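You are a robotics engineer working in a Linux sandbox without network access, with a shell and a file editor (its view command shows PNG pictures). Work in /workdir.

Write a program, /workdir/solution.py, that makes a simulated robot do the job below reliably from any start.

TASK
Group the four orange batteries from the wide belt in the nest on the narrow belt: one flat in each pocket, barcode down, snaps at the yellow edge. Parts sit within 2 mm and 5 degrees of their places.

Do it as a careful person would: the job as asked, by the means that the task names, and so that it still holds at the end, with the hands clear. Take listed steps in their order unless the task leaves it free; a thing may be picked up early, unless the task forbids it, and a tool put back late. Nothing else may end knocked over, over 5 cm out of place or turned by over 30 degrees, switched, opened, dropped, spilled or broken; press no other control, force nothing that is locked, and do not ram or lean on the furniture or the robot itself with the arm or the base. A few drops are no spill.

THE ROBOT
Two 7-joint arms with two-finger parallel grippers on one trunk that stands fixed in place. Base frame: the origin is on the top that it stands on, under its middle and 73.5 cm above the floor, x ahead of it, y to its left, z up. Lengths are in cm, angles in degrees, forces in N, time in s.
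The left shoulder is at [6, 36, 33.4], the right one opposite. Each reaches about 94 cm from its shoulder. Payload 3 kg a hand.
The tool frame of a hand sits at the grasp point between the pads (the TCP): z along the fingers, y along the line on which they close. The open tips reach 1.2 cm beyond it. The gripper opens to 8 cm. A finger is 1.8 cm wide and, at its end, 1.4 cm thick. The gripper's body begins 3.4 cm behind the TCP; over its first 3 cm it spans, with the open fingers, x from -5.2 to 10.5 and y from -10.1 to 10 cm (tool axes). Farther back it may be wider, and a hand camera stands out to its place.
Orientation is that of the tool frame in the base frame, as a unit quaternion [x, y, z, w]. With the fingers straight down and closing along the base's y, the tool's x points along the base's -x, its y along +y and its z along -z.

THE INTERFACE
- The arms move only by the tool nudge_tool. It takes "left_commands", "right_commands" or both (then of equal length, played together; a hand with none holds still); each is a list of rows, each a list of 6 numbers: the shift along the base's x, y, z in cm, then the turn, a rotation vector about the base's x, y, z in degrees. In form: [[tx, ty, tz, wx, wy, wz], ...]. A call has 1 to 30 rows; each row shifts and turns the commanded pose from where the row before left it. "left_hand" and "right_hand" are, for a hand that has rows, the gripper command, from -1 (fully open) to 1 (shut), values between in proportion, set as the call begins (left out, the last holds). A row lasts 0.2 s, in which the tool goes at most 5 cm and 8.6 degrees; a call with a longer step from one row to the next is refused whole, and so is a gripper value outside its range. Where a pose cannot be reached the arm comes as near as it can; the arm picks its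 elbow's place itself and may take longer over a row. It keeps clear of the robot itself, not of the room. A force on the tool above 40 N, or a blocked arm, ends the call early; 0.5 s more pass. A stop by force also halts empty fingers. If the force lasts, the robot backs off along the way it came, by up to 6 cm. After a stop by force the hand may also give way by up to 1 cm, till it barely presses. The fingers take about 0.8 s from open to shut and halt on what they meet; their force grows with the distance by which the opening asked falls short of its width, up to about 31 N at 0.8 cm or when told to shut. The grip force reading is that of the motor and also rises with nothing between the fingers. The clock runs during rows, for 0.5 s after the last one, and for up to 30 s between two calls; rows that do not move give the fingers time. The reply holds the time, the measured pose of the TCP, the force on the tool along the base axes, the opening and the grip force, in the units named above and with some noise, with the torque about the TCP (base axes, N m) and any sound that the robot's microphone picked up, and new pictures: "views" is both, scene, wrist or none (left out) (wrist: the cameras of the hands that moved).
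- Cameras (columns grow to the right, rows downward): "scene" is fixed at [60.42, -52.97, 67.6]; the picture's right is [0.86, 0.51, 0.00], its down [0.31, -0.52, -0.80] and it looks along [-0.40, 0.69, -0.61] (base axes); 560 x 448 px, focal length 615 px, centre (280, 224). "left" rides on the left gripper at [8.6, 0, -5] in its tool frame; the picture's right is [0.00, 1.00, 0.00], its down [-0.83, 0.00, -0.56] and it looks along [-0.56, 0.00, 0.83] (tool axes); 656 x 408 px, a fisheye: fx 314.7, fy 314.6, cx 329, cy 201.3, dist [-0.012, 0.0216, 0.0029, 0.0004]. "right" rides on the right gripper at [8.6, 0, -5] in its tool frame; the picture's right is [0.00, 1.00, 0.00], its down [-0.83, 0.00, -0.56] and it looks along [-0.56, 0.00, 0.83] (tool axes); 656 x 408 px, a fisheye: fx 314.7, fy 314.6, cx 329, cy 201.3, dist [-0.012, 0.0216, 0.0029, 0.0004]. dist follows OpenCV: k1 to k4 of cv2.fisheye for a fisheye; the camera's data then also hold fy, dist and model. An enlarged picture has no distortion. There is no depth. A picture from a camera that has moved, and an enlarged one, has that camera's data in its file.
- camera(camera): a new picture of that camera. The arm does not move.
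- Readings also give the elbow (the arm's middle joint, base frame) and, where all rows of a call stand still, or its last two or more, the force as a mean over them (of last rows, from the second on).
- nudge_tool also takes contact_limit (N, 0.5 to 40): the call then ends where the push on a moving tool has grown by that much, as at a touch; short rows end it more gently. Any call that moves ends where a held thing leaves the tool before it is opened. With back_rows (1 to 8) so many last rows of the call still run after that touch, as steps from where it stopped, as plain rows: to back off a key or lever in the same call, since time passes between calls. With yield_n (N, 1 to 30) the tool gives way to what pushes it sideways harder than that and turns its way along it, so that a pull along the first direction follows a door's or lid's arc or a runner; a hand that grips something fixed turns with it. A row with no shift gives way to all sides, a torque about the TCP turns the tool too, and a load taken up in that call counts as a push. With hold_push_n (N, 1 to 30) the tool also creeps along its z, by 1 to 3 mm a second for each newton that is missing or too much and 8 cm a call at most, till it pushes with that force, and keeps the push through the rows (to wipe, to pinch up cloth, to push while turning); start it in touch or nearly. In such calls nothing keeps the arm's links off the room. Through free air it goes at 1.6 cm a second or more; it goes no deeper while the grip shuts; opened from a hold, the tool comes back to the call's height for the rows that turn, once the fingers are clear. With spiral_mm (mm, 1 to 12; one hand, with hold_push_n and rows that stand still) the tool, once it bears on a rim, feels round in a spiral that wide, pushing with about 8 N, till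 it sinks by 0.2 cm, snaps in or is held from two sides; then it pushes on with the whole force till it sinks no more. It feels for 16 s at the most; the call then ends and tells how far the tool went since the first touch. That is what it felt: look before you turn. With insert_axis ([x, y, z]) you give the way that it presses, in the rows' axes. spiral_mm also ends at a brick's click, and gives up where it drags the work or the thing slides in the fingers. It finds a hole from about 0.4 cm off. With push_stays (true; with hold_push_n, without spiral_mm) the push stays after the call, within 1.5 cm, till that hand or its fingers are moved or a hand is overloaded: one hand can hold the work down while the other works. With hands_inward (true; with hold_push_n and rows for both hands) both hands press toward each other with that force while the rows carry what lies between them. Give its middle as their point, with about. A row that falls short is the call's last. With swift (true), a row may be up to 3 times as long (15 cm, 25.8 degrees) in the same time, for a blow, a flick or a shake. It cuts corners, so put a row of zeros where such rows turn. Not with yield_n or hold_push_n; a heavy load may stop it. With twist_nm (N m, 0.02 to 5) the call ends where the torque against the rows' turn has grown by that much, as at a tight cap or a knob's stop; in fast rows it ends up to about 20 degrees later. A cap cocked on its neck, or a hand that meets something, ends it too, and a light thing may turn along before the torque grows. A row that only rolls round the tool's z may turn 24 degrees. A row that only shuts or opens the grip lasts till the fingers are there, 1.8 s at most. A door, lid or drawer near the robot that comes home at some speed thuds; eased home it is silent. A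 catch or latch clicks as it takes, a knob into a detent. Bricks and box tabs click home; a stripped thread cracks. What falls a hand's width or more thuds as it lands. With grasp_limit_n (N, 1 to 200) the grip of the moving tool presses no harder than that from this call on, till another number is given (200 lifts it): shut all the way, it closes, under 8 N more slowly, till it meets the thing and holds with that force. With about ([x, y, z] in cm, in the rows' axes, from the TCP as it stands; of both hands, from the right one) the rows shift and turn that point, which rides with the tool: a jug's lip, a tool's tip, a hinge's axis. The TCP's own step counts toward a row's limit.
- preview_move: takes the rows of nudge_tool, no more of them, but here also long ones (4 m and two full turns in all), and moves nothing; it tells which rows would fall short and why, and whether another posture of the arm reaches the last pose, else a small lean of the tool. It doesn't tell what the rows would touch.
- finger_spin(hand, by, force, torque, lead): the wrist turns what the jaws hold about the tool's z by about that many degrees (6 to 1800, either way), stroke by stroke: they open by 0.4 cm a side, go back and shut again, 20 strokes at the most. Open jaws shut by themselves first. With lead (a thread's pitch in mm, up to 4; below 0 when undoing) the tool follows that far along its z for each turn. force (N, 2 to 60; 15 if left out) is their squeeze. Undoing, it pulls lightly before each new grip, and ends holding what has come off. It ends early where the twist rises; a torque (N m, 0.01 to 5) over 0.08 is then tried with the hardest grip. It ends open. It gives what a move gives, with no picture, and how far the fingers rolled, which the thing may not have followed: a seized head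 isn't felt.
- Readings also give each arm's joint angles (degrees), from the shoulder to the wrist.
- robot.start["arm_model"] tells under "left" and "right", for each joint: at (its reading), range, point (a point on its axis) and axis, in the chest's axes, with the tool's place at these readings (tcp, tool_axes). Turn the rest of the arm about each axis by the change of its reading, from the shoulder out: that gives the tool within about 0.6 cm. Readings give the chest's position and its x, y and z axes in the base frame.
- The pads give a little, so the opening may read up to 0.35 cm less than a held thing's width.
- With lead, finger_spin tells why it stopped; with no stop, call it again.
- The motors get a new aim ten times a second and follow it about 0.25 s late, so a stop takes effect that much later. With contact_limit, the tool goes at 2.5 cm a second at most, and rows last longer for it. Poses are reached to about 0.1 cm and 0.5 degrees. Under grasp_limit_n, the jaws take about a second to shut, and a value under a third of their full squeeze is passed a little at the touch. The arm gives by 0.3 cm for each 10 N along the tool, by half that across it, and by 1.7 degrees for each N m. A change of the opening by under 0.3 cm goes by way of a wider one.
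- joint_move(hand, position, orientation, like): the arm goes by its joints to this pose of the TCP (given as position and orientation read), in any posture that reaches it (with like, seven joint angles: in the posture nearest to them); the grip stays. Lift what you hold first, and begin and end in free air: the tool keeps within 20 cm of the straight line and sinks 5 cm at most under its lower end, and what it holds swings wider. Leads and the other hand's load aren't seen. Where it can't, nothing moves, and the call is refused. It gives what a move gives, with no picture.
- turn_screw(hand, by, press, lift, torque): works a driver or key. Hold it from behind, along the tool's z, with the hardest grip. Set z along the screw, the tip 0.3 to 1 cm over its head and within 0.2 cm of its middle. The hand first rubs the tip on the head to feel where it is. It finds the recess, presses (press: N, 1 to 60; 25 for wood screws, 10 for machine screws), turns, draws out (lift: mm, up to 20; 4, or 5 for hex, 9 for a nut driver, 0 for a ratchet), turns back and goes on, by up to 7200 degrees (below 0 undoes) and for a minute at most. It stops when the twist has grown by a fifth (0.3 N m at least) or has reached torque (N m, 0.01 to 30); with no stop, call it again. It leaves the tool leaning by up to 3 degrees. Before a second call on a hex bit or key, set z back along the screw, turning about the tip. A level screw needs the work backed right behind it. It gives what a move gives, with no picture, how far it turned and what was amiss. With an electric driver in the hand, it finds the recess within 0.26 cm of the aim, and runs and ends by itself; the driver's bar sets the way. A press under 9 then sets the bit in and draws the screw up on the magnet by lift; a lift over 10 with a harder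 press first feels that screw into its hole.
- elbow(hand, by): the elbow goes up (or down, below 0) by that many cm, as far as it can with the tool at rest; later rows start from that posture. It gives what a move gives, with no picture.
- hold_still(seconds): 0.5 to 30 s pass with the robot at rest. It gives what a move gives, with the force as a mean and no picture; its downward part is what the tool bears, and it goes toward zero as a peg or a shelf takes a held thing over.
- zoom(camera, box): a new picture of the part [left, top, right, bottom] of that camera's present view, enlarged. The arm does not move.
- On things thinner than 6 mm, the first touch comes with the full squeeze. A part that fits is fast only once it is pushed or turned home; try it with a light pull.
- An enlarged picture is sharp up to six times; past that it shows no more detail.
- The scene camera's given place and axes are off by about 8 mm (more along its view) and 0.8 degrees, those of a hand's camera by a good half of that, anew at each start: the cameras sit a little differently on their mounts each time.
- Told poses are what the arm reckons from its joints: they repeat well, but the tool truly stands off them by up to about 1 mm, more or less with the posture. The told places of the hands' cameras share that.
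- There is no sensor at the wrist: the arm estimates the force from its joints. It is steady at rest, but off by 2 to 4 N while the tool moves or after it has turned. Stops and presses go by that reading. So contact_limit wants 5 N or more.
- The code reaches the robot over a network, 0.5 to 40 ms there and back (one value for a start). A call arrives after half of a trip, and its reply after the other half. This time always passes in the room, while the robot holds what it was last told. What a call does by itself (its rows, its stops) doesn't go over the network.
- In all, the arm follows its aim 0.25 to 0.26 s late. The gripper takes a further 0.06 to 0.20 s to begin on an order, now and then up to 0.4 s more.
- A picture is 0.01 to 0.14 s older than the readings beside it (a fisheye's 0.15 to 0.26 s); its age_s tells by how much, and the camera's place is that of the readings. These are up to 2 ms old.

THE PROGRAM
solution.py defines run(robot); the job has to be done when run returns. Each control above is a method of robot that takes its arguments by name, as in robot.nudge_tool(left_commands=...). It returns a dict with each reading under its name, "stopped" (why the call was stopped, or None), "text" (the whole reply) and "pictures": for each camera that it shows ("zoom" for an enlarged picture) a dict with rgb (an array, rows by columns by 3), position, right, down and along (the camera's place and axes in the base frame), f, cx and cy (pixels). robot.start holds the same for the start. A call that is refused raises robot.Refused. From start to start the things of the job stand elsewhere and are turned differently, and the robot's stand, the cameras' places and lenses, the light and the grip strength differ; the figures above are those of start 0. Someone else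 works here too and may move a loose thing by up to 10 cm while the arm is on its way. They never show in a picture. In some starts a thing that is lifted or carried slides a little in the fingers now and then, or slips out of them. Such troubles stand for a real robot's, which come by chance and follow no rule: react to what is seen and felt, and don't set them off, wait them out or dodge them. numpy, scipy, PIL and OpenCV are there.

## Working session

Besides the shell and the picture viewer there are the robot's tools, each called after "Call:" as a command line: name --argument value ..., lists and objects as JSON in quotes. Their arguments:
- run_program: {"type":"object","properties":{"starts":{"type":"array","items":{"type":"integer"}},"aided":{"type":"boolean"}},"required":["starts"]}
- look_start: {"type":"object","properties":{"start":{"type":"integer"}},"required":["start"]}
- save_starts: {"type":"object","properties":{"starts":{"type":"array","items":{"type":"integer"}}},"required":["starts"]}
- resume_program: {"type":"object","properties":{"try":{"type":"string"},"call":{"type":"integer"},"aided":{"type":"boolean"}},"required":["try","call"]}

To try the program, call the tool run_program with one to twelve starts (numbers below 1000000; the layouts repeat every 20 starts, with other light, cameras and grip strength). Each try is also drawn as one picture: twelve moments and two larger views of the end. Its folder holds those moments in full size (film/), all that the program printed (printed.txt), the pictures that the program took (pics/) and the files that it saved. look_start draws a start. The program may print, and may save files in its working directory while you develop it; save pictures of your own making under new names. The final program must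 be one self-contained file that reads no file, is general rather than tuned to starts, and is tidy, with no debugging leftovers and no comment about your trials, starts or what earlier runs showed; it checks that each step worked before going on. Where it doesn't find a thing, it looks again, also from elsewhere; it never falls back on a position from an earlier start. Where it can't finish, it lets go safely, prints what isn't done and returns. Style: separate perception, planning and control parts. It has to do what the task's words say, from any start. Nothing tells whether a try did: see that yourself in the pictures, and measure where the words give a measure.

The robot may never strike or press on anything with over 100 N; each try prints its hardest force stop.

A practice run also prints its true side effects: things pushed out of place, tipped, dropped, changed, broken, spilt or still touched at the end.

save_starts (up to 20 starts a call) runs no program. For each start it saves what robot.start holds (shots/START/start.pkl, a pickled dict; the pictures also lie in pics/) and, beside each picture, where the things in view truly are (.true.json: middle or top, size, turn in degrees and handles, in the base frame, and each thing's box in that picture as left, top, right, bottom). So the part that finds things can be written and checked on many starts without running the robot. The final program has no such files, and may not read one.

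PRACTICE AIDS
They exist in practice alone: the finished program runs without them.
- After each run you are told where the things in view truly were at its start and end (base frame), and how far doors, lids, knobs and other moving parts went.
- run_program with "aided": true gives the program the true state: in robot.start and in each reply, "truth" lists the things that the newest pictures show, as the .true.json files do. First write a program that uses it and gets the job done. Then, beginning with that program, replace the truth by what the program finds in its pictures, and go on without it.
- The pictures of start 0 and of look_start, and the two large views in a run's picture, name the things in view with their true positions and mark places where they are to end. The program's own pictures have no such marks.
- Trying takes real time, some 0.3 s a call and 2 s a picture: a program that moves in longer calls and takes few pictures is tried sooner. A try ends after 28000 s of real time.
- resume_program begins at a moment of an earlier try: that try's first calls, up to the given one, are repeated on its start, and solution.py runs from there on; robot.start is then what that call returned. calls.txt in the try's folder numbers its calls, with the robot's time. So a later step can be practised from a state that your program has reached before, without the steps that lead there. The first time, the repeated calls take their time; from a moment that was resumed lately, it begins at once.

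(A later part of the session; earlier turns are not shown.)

```bash
cd /workdir/dev; cat p3_ctrl.py
```

```text
# ======================================================================================
# Control
# ======================================================================================

class Setback(Exception):
    """A step did not work out; the job goes on from a fresh look."""


def rows_through(start, poses):
    return [[*(after.p - before.p).tolist(), *turn_between(before.R, after.R).tolist()]
            for before, after in zip([start] + poses, poses)]


class Arm:
    """One arm with its gripper and its camera."""

    TRAVEL_HEIGHT = 14
    TOUCH = 8

    def __init__(self, robot, side):
        self.robot, self.side, self.readings = robot, side, robot.start
        self.kinematics = Kinematics(robot.start, side)
        self.lens = View(robot.start["pictures"][side])
        self.mount, self.calibrated, self.shut = Pose(), False, False
        self.outward = 1 if side == "left" else -1

    @property
    def tool(self):
        orientation = Rotation.from_quat(self.readings[self.side + "_orientation"])
        return Pose(self.readings[self.side + "_position"], orientation.as_matrix())

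    @property
    def width(self):
        return self.readings[self.side + "_width"]

    @property
    def holding(self):
        return self.shut and self.width > 1

    def swings(self, goal):
        joints = np.radians(self.readings[self.side + "_joint angles"])
        return swings(self.kinematics, joints, self.tool, goal)

    def look(self):
        return View(self.robot.camera(camera=self.side)["pictures"][self.side], self.mount)

    def zoom(self, point, radius):
        """An enlarged view of what lies within a radius of a point."""
        camera = self.tool @ HAND_CAMERA @ self.mount
        half = np.clip(1.1 * radius * self.lens.focal[0] / np.linalg.norm(point - camera.p),
                       25, self.lens.size.min() / 2)
        middle = np.clip(self.lens.project(point, camera), half, self.lens.size - half)
        box = [int(value) for value in (*(middle - half), *(middle + half))]
        return View(self.robot.zoom(camera=self.side, box=box)["pictures"]["zoom"], self.mount)

    def nudge(self, rows, **options):
        """Play rows; False if they were stopped."""
        self.readings = self.robot.nudge_tool(**{self.side + "_commands": rows}, **options)
        return not self.readings["stopped"]

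    def set_opening(self, opening):
        self.shut = opening == 0
        self.nudge([[0] * 6], **{self.side + "_hand": float(1 - min(opening, 8) / 4)})

    def can_follow(self, poses):
        some = poses[::-1][::len(poses) // 30 + 1][::-1]
        reply = self.robot.preview_move(**{self.side + "_commands": rows_through(self.tool, some)})
        return "every row is in reach" in reply["text"]

    def follow(self, poses, **options):
        for first in range(0, len(poses), 30):
            if not self.tool.near(poses[first], 4.9, 8.5):
                return False
            if not self.nudge(rows_through(self.tool, poses[first:first + 30]), **options):
                return False
        return self.tool.near(poses[-1], 0.6, 3)

    def line(self, goal, step=3.0, swing=None):
        tool = self.tool
        swing = wrap(tool_yaw(goal.R) - tool_yaw(tool.R)) if swing is None else swing
        return sweep([tool.p, goal.p], tool.R, goal.R, swing, step=step)

    def move(self, goal, step=3.0):
        return self.follow(self.line(goal, step))

    def feel_down(self, goal, step):
        """Move gently toward a goal; True if something was touched on the way."""
        self.follow(self.line(goal, step), contact_limit=self.TOUCH)
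        return bool(self.readings["stopped"])

    def rise(self, height):
        """Draw the fingers out from among things and go up to at least a height."""
        if self.tool.p[2] < height - 0.5:
            out = above_grip(self.tool, min(2, height - self.tool.p[2]))
            top = np.r_[out.p[:2], height]
            self.follow(self.line(out, 0.7) + sweep([out.p, top], out.R, out.R, 0))

    def jump(self, goal):
        """Go by the joints into the planned posture for a pose."""
        posture = self.kinematics.posture(goal)
        if posture is None:
            return False
        self.rise(self.TRAVEL_HEIGHT)
        try:
            self.readings = self.robot.joint_move(
                hand=self.side, position=goal.p.tolist(), like=np.degrees(posture).tolist(),
                orientation=Rotation.from_matrix(goal.R).as_quat().tolist())
        except self.robot.Refused:
            return False
        return self.tool.near(goal, 1, 4)

    def glide(self, goal):
        """Go in a straight line, if the whole of it is in reach."""
        for swing in self.swings(goal):
            poses = self.line(goal, 4.0, swing)
            if self.can_follow(poses):
                return self.follow(poses)
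        return False

    def travel(self, goal):
        """Take the empty hand through free air to a pose above the things on the belts."""
        if self.tool.near(goal, 0.3, 2) or (self.tool.near(goal, 15, 45) and self.glide(goal)):
            return True
        if self.kinematics.posture(goal) is None:
            return False
        high = Pose([*goal.p[:2], max(goal.p[2], self.TRAVEL_HEIGHT)], goal.R)
        open_space = Pose([48, 14 * self.outward, 20], goal.R)
        arrived = self.jump(high) or self.glide(high) or (
            self.jump(open_space) and (self.glide(high) or self.jump(high)))
        return arrived and (self.tool.near(goal, 0.3, 2) or self.glide(goal))

    def park(self):
        self.rise(self.TRAVEL_HEIGHT)
        return self.travel(Pose([56, 46 * self.outward, 30], tool_axes(0)))


class Job:
    """Looks, plans and acts, one battery at a time, till every pocket is seen to be filled."""

    ROUNDS = 45
    # Places to look down from: the arm, the camera's x and y, the tool's yaw, the height.
    NEST_STATIONS = (("right", 60, -4, 0, 36), ("right", 48, -4, 0, 36), ("right", 62, -25, 0, 36),
                     ("right", 60, -8, 170, 32), ("left", 62, 22, 0, 36), ("left", 45, 22, 0, 36))
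    BELT_STATIONS = (("right", 40, 8, 0, 42), ("right", 62, -6, 0, 32), ("right", 36, -14, 0, 34),
                     ("right", 56, -34, 0, 36), ("left", 36, 14, 0, 34), ("left", 50, 46, 0, 40))
    # Looks at the nest: the tool's yaw and lean, the aim's offset along the row, the distance.
    NEST_LOOKS = ((0, 28, 5, 27), (0, 5, -5, 20), (85, 12, 0, 24), (170, 15, 0, 22),
                  (130, 0, 3, 22), (45, 5, -3, 22), (-45, 15, 0, 22), (0, -5, 0, 24))

    def __init__(self, robot):
        self.arms = {side: Arm(robot, side) for side in ("left", "right")}
        self.arm = self.arms["right"]
        self.world, self.failures = World(), Counter()
        self.hold = None                    # the tool in the frame of the battery that it holds
        self.refused = robot.Refused

    # ---- looking ---------------------------------------------------------------------

    def switch_to(self, side):
        if side != self.arm.side:
            self.arm.park()
            self.arm = self.arms[side]
        if self.world.nest and not self.arm.calibrated:
            self.measure_nest(self.world.nest)

    def stations(self, table):
        """Visit each station that can be reached."""
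        for side, x, y, yaw, height in table:
            self.switch_to(side)
            if self.arm.travel(viewpoint(np.array([x, y, 0]), yaw, 34, height)):
                yield

    def find_nest(self):
        for _ in self.stations(self.NEST_STATIONS):
            view = self.arm.look()
            rough = match_nest(view, AREA, range(0, 360, 4))
            if rough:
                try:
                    self.measure_nest(rough)
                except Setback:
                    continue
                view.camera = view.told @ self.arm.mount
                self.world.update(view)
                return True
        return False

    def measure_nest(self, guess):
        """Look at the nest from several sides: this gives its pose and the camera's true mount."""
        arm, sightings, self.world.nest = self.arm, [], None
        for yaw, lean, offset, distance in self.NEST_LOOKS:
            aim = guess.outer([0, -arm.outward * offset, FLOOR])
            if len(sightings) < 4 and arm.travel(viewpoint(aim, -arm.outward * yaw, lean, distance)):
                seated = [seat(guess, pocket) for pocket in self.world.filled]
                sighting = locate_nest(arm.zoom(guess.p + UP, 10.5), guess, seated)
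                if sighting:
                    sightings.append(sighting)
                    guess = Pose(sighting.view.at_height(sighting.pose.p, 0), guess.R)
        if len(sightings) < 3:
            raise Setback("the nest is not where it seemed to be")
        mount, nest = fit_mount(sightings)
        if any(np.median(np.abs(each.misses(nest, each.view.told @ mount))) > 0.15
               for each in sightings):
            raise Setback("the looks at the nest disagree")
        arm.mount, arm.calibrated, self.world.nest = mount, True, nest

    def identify(self, spot):
        """Enlarge an orange spot and note the battery there; False if it stays unclear."""
        world, view = self.world, self.arm.zoom(spot, 5)
        battery = locate_battery(view, spot, world.batteries(), world.over_nest(spot))
        if battery is None or not is_unmistakable(view, battery):
            return False
        world.loose.append(battery)
        return True

    def examine(self, spot):
        """Go and look at an unclear spot from up to three sides."""
        goals = [viewpoint(spot, yaw, lean, 24) for yaw in range(0, 360, 60) for lean in (10, -15)]
        goals = [goal for goal in goals if self.arm.kinematics.strain(goal) < 30]
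        return any(self.arm.travel(goal) and self.identify(spot)
                   for goal in goals[::len(goals) // 3 + 1])

    def scan(self):
        """Update the world from where the camera is; returns the spots that stay unclear."""
        world, view, unclear = self.world, self.arm.look(), []
        world.update(view)
        while True:
            spots = [spot for spot in orange_spots(view, world.batteries())
                     if all(np.linalg.norm(spot - other) > 1 for other in unclear)]
            if not spots or len(world.batteries()) >= POCKETS:
                return unclear
            if not (view.shows(spots[0] + 0.6 * CORNERS).all() and self.identify(spots[0])):
                unclear.append(spots[0])

    def search(self):
        """Look from place to place till all four batteries are accounted for."""
        for _ in self.stations(self.BELT_STATIONS):
            for spot in self.scan():
                if len(self.world.batteries()) < POCKETS:
                    self.examine(spot)
            if len(self.world.batteries()) >= POCKETS:
                return

    def inspect(self, pocket):
        """Look down on a pocket and note whether a battery is properly seated in it."""
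        arm, world = self.arm, self.world
        place = seat(world.nest, pocket)
        world.filled.discard(pocket)
        goals = (viewpoint(place.p, yaw, lean, 19) for lean in (30, 15)
                 for yaw in (tool_yaw(arm.tool.R), 0, -170 * arm.outward))
        if not any(arm.kinematics.strain(goal) < 30 and arm.travel(goal) for goal in goals):
            raise Setback("found no place from which to look into a pocket")
        view = arm.zoom(place.p, 5)
        self.follow_nest(view, place)
        if is_seated(view, world.nest, pocket):
            world.filled.add(pocket)
            world.loose = [other for other in world.loose if not other.near(place, 1.5, 180)]
        return pocket in world.filled

    def follow_nest(self, view, battery):
        """Keep track of the loose nest in a close view that also shows this battery."""
        world = self.world
        sighting = fit_nest(view, world.nest, world.batteries() + [battery])
        if sighting.quality < 0.4 or not sighting.pose.near(world.nest, 0.8, 4):
            world.nest, world.filled = None, set()
            raise Setback("the nest is no longer where it was")
        world.nest = Pose([*sighting.pose.p[:2], 0], turn(heading(sighting.pose.R[:, 0]) * UP))

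    # ---- handling --------------------------------------------------------------------

    def replace(self, battery, seen):
        """Note where a battery was seen now; None if it was not."""
        self.world.loose = [other for other in self.world.loose if other is not battery]
        if seen is None:
            raise Setback("a battery is no longer where it was")
        self.world.loose.append(seen)
        return seen

    def approach(self, battery, grip):
        """Hover over a battery and see that the grip still suits it; returns its pose."""
        arm, world = self.arm, self.world
        was_clear = hand_clearance(world.heights(battery), battery @ grip.hold, grip.opening, 0) > 0
        if not arm.travel(hover_pose(battery @ grip.hold)):
            raise Setback("found no way to a battery")
        arm.set_opening(grip.opening)
        world.update(arm.look())
        view, in_nest = arm.zoom(battery.p, 4.5), world.over_nest(battery.p)
        seen = locate_battery(view, battery.p, world.batteries(battery), in_nest)
        if seen is None or not is_unmistakable(view, seen):
            seen = follow_battery(view, battery, in_nest)
        if not self.replace(battery, seen).near(battery, 1.5, 12):
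            raise Setback("a battery lies otherwise than before")
        if was_clear and hand_clearance(world.heights(seen), seen @ grip.hold, grip.opening, 0) < 0:
            raise Setback("the fingers have no room beside a battery")
        return seen

    def pick(self, battery, grip):
        arm, world = self.arm, self.world
        if not arm.can_follow(arm.line(battery @ grip.hold)):
            raise Setback("a battery is out of reach that way")
        for height in (2.5, 0):
            goal = above_grip(battery @ grip.hold, height)
            if (not arm.move(goal)) if height else arm.feel_down(goal, 0.5):
                raise Setback("the fingers were stopped on their way down")
            view = arm.zoom(battery.p, 3.3)
            battery = self.replace(battery, follow_battery(view, battery, world.over_nest(battery.p)))
        if not arm.tool.near(battery @ grip.hold, 0.5, 6):
            raise Setback("a battery is not squarely between the fingers")
        self.hold = battery.inverse() @ arm.tool
        world.loose.remove(battery)
        arm.set_opening(0)
        if abs(arm.width - grip.width + 0.1) > 0.35:
            arm.set_opening(grip.opening)
            raise Setback("the fingers did not close on a battery as planned")
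        lift = max(CARRY_HEIGHT - battery.p[2] + resting_height(battery.R), 2.5)
        self.check_carried(arm.move(above_grip(arm.tool, lift), 1.0))
        self.see_held()

    def check_carried(self, arrived=True):
        if not self.arm.holding or "left the tool" in (self.arm.readings["stopped"] or ""):
            raise Setback("a battery slipped out of the fingers")
        if not arrived:
            raise Setback("the arm was stopped while carrying")

    def see_held(self, radius=3.3):
        """Measure how the battery sits in the fingers; returns the view and its pose."""
        expected = self.arm.tool @ self.hold.inverse()
        view = self.arm.zoom(expected.p, radius)
        battery = held_battery(view, expected)
        if battery is None:
            raise Setback("no battery shows between the fingers")
        self.hold = battery.inverse() @ self.arm.tool
        return view, battery

    def carry(self, goal, entry=None):
        """Carry the battery low to above a goal, by way of an entry point; False if out of reach."""
        arm, heights = self.arm, self.world.heights()
        start, end = arm.tool, goal.p if entry is None else entry
        if self.world.over_nest(start.p, 2) and entry is not None:
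            track = np.array([start.p[:2], goal.p[:2]])
        else:
            track = np.vstack([belt_route(heights, arm.kinematics, start.p, end), goal.p[:2]])
        tallest = ndimage.maximum_filter(heights, round(8 / AREA.step))[AREA.cells(track)].max()
        hang = max(tool.p[2] - (tool @ self.hold.inverse()).outer(CORNERS)[:, 2].min()
                   for tool in (start, goal))
        level = max(CARRY_HEIGHT, tallest + 0.4) + hang
        arm.rise(level)
        self.check_carried()
        track = np.c_[track, np.full(len(track), level)]
        for swing, when in itertools.product(arm.swings(goal), ((0, 0.85), (0.55, 1), (0, 0.4))):
            poses = sweep(track, start.R, goal.R, swing, when)
            if arm.can_follow(poses):
                self.check_carried(arm.follow(poses))
                return True
        return False

    def insert(self):
        """Carry the battery to a free pocket, lower it in by sight and touch, and let go."""
        arm, world = self.arm, self.world
        _, pocket = choose_pocket(world, arm.kinematics, self.hold)
        goal = pocket is not None and seat(world.nest, pocket) @ self.hold
        if not (goal and self.carry(goal, goal.p - 7.5 * world.nest.R[:, 0])):
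            raise Setback("found no way to a free pocket")
        # Only the black walls have a lead-in, so the aim keeps a little away from the yellow one.
        for setback in (0.07, 0.12, 0.02, 0.17):
            for _ in range(4):
                view, battery = self.see_held(5.5)
                self.follow_nest(view, battery)
                place = seat(world.nest, pocket)
                aim = place @ Pose([-setback, 0, WALL_TOP - FLOOR + 0.3])
                error = aim.inner(battery.p)
                if battery.near(aim, 0.2, 1.2) and np.abs(error[:2]).max() < 0.07:
                    break
                self.check_carried(arm.move(aim @ self.hold, 0.5))
            arm.feel_down(aim.moved(-1.5 * UP) @ self.hold, 0.15)
            self.check_carried()
            _, battery = self.see_held()
            if battery.p[2] - place.p[2] < 0.17 and battery.near(place, 0.4, 4):
                break
            self.check_carried(arm.move(arm.tool.moved((aim.p[2] - battery.p[2]) * UP), 0.5))
        else:
            raise Setback("a battery does not go down into its pocket")
        self.let_go(0.4)
        if not self.inspect(pocket):
            raise Setback("a battery does not sit properly in its pocket")

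    def set_down(self):
        """Lay the held battery on free belt, where it can be gripped anew."""
        arm, world = self.arm, self.world
        arm.rise(CARRY_HEIGHT + 2.5)
        goals = set_down_poses(world, arm.kinematics, self.hold, arm.tool) if world.nest else []
        for goal in goals[:24:3]:
            if self.carry(goal):
                break
        self.lower_and_let_go()

    def lower_and_let_go(self):
        arm = self.arm
        underside = (arm.tool @ self.hold.inverse()).outer(CORNERS)[:, 2].min()
        arm.feel_down(arm.tool.moved(-(underside + 0.4) * UP), 0.3)
        self.let_go(1.6)

    def let_go(self, wider):
        arm, held = self.arm, self.arm.width
        for opening in held + wider + np.array([0, 0, 0.4]):
            if arm.width < held + 0.25:
                arm.set_opening(opening)
        arm.rise(11)

    # ---- the job ---------------------------------------------------------------------

    def take_next(self):
        """Bring one battery into a pocket, or a step nearer to that; False if there is no way."""
        world = self.world
        for pocket, battery in itertools.product(range(POCKETS), world.loose):
            if battery.near(seat(world.nest, pocket), 0.7, 8) and self.inspect(pocket):
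                return True
        side_costs = {side: 10 * (arm is not self.arm) + 10 * (not arm.calibrated)
                      for side, arm in self.arms.items()}
        arms = {side: arm.kinematics for side, arm in self.arms.items()}
        choice = choose_grip(world, arms, side_costs, self.failures)
        if choice is None:
            return False
        battery, grip = choice
        self.switch_to(grip.side)
        self.failures.update([grip.name, grip.name[:5]])
        self.pick(self.approach(battery, grip), grip)
        if grip.fits_pocket:
            self.insert()
        else:
            self.set_down()
            self.look_around()
        return True

    def look_around(self):
        """Look at the belt under the hand."""
        tool = self.arm.tool
        goal = viewpoint(np.r_[tool.p[:2], 0], tool_yaw(tool.R), 15, 26)
        if self.arm.kinematics.strain(goal) > 30 or not self.arm.glide(goal):
            self.arm.rise(Arm.TRAVEL_HEIGHT)
        self.scan()

    def recover(self):
        """Empty the hand, lift it clear and see how things lie now."""
        arm = self.arm
        if arm.shut:
            arm.nudge([[0] * 6] * 3)
        if arm.holding:
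            self.set_down()
        arm.shut = False
        arm.rise(11)
        if self.world.nest and arm.calibrated and len(self.world.batteries()) < POCKETS:
            self.look_around()

    def work(self):
        """Returns None when the job is done, else what stands in the way."""
        world, unsettled = self.world, False
        if not self.arms["left"].park():
            self.arms["right"].park()
            self.arms["left"].park()
        for _ in range(self.ROUNDS):
            try:
                if unsettled:
                    self.recover()
                    unsettled = False
                if not world.nest and not self.find_nest():
                    return "the nest was not found"
                if len(world.batteries()) < POCKETS:
                    self.search()
                if len(world.filled) == POCKETS:
                    if all([self.inspect(pocket) for pocket in range(POCKETS)]):
                        return None
                elif not self.take_next():
                    return "no further orange battery was found within reach"
            except (Setback, self.refused) as setback:
                print(f"Setback: {setback}.")
                unsettled = True
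        return "too many attempts failed"

    def clear_hands(self):
        if self.arm.holding:
            try:
                self.set_down()
            except (Setback, self.refused):
                self.lower_and_let_go()
        self.arm.park()


def run(robot):
    job = Job(robot)
    try:
        obstacle = job.work()
    finally:
        job.clear_hands()
    if obstacle is None:
        print("Done: all four batteries are seated in the nest.")
    else:
        missing = POCKETS - len(job.world.filled)
        print(f"Not done: {missing} of the {POCKETS} pockets lack a seated battery; {obstacle}.")
```

```bash
cd /workdir/dev; cat debug_tail.py build.sh lib.py mont.py; wc ../runs/010_start*/mylog.txt
```

```text
# ---- dev instrumentation -------------------------------------------------------------
import pickle, time, traceback, builtins, functools
np.set_printoptions(precision=2, suppress=True, linewidth=200)
_S = {}
def _fmt(x):
    if isinstance(x, Pose): return f"<{x.p} yaw {heading(x.R[:,0]):.1f} z{x.R[2]}>"
    if isinstance(x, Sighting): return f"S({_fmt(x.pose)} q{x.quality:.2f} n{x.sought})"
    if isinstance(x, Grip): return f"Grip({[float(v) if not isinstance(v,str) else v for v in x.name]} open {x.opening:.1f} at {x.hold.p})"
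    if isinstance(x, (list, tuple)): return "[" + ", ".join(_fmt(v) for v in x[:6]) + "]"
    if isinstance(x, (View, World, Job, Arm, Kinematics, dict, Grid)): return "."
    if isinstance(x, float): return f"{x:.2f}"
    return str(x)[:80]
def _log(*a): builtins.print(f"{_S['n']:4d} {_S['clock']:6.1f}", " " * _S['depth'], *a, file=_S['f'], flush=True)
def _wrap(f, name, enter=False):
    @functools.wraps(f)
    def g(*a, **k):
        t = time.process_time()
        if enter: _log(">", name, _fmt(a[1:]))
        _S['depth'] += 1
        try: r = f(*a, **k)
        except Exception as e:
            _S['depth'] -= 1; _log("!", name, repr(e)); raise
        _S['depth'] -= 1
        if not enter: _log(name, _fmt([x for x in a if isinstance(x,(Pose,np.ndarray,int))][:2]), "->", _fmt(r), f"{time.process_time()-t:.1f}s")
        return r
    return g
for _n in "match_nest locate_nest fit_nest locate_battery follow_battery held_battery choose_grip orange_spots".split(): globals()[_n] = _wrap(globals()[_n], _n)
for _n in "find_nest measure_nest examine search inspect approach pick carry insert set_down recover look_around".split(): setattr(Job, _n, _wrap(getattr(Job, _n), _n, True))
for _n in "travel".split(): setattr(Arm, _n, _wrap(getattr(Arm, _n), _n))
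_fm = fit_mount
def fit_mount(S):
    m, n = _fm(S); _log("MOUNT", m.p, turn_between(np.eye(3), m.R), _fmt(n), np.array([np.median(np.abs(s.misses(n, s.view.told @ m))) for s in S]).round(3).tolist()); return m, n
_is = is_seated
def is_seated(view, nest, k):
    r = _is(view, nest, k); s = fit_battery(view, seat(nest, k), PROPPED, above=HIDDEN_BY_WALLS); e = seat(nest, k).inverse() @ s.pose
    _log("SEATED", r, k, e.p, turn_between(np.eye(3), e.R), round(s.quality, 2), round(credit(s), 2)); return r
_sh = Job.see_held
def _see(self, radius=3.3):
    v, b = _sh(self, radius); n = self.world.nest; k = int(np.clip(round(n.inner(b.p)[1] / PITCH + 1.5), 0, 3)); e = seat(n, k).inverse() @ b
    _log("HELD", radius, "hold", self.hold.p, round(float(label_up_lean(self.hold)), 1), "err", e.p, turn_between(np.eye(3), e.R), round(fit_battery(v, b, GRIPPED, v.tool.R, HIDDEN_BY_WALLS).quality, 2)); return v, b
Job.see_held = _see
class _Robot:
    def __init__(s, r): s.r = r; s.start = r.start; s.Refused = r.Refused
    def __getattr__(s, name):
        def call(**k):
            _S['n'] += 1
            try: r = getattr(s.r, name)(**k)
            except s.Refused as e: _log("REFUSED", name, e); raise
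            _S['clock'] = r.get('clock', _S['clock'])
            if name in ('camera', 'zoom'):
                p = dict(list(r['pictures'].values())[0]); p['rgb'] = cv2.imencode('.png', p['rgb'])[1]; m = _S['job'].arms[k['camera']].mount
                pickle.dump((_S['n'], k, p, (m.p, m.R), r.get('truth')), _S['p']); _S['p'].flush()
            elif name == 'preview_move':
                if 'every row' not in r['text']: _log("PREVIEW", r['text'][:200].replace("\n", " "))
            elif name == 'nudge_tool':
                h = 'left' if 'left_commands' in k else 'right'; rows = np.array(k[h + '_commands']); last = _S.get('last', s.start)
                _log("nudge", h[0], len(rows), rows.sum(0), "at", r[h + '_position'], "miss", np.array(r[h + '_position']) - last[h + '_position'] - rows.sum(0)[:3], "w", r[h + '_width'], "F", r[h + '_contact_force'], (r['stopped'] or '')[:90])
            if 'left_position' in r: _S['last'] = r
            return r
        return call
_ji = Job.__init__
def _init(self, robot): _ji(self, robot); _S['job'] = self
Job.__init__ = _init
_run = run
def run(robot):
    _S.clear(); _S.update(n=0, clock=0., depth=0, f=open('mylog.txt', 'w'), p=open('pics.pkl', 'wb'))
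    try: _run(_Robot(robot))
    except Exception: _log(traceback.format_exc()); print(traceback.format_exc()[-600:])
    _log("END cpu", time.process_time())
#!/bin/sh
cd /workdir/dev; cat p0_head.py p1_perc.py p2_plan.py p3_ctrl.py "$@" > ../solution.py; python -m py_compile ../solution.py && wc -l ../solution.py; rm -rf ../__pycache__
import pickle,glob,time,sys
for f in ['p0_head.py','p1_perc.py']+sorted(glob.glob('p1b*.py'))+sorted(glob.glob('p2*.py')): exec(compile(open(f).read(),f,'exec'))
from mont import mont
np.set_printoptions(precision=2,suppress=True,linewidth=160)
def tpose(b):
    R=turn((b['yaw']-90)*UP); return Pose(np.array(b['centre'])-R[:,0]*SNAP_LENGTH/2,R)
def tnest(L):
    return [x for l in L for x in l[4] if 'nest' in x['name']][0]
def tcp(st,h): return Pose(st[h+'_position'],Rotation.from_quat(st[h+'_orientation']).as_matrix())
def draw(pic,view,pts,col=(0,255,0),im=None):
    im=pic['rgb'].copy() if im is None else im
    for u in view.project(pts): cv2.circle(im,tuple(np.round(np.clip(u,-1e4,1e4)*8).astype(int).tolist()),12,col,-1,cv2.LINE_AA,3)
    return im
def box(im,v,p,col=(0,255,0)):
    c=v.project(p.outer(CORNERS)).round().astype(int)
    for i in range(8):
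        for k in (1,2,4):
            if not i&k: cv2.line(im,tuple(c[i].tolist()),tuple(c[i|k].tolist()),col,1,cv2.LINE_AA)
    a=v.project(p.outer([[0,0,.85],[3,0,.85],[0,0,2]])).round().astype(int).tolist()
    cv2.line(im,a[0],a[1],(255,0,0),2); cv2.line(im,a[0],a[2],(0,0,255),2); return im
AREA_=Grid((2,-65),(85,80),0.25)
import cv2,numpy as np
def mont(ims,path,cols=3,size=500,rgb=True,labels=None):
    out=[]
    for i,im in enumerate(ims):
        if im.ndim==2: im=np.dstack([im]*3)
        if rgb: im=im[...,::-1]
        s=size/max(im.shape[:2]); im=cv2.resize(np.ascontiguousarray(im),None,fx=s,fy=s,interpolation=cv2.INTER_AREA if s<1 else cv2.INTER_LINEAR)[:size,:size]
        out.append(im)
    H=max(i.shape[0] for i in out); W=max(i.shape[1] for i in out)
    o2=[]
    for i,im in enumerate(out):
        o=np.zeros((H,W,3),np.uint8); o[:im.shape[0],:im.shape[1]]=im
        if labels is not None: cv2.putText(o,str(labels[i]),(3,14),0,0.45,(0,255,0),1)
        o2.append(o)
    while len(o2)%cols: o2.append(o2[0]*0)
    cv2.imwrite(path,np.vstack([np.hstack(o2[r:r+cols]) for r in range(0,len(o2),cols)]))
  1183  25570 139399 ../runs/010_start0/mylog.txt
   404   8677  47331 ../runs/010_start2/mylog.txt
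  1587  34247 186730 total
```

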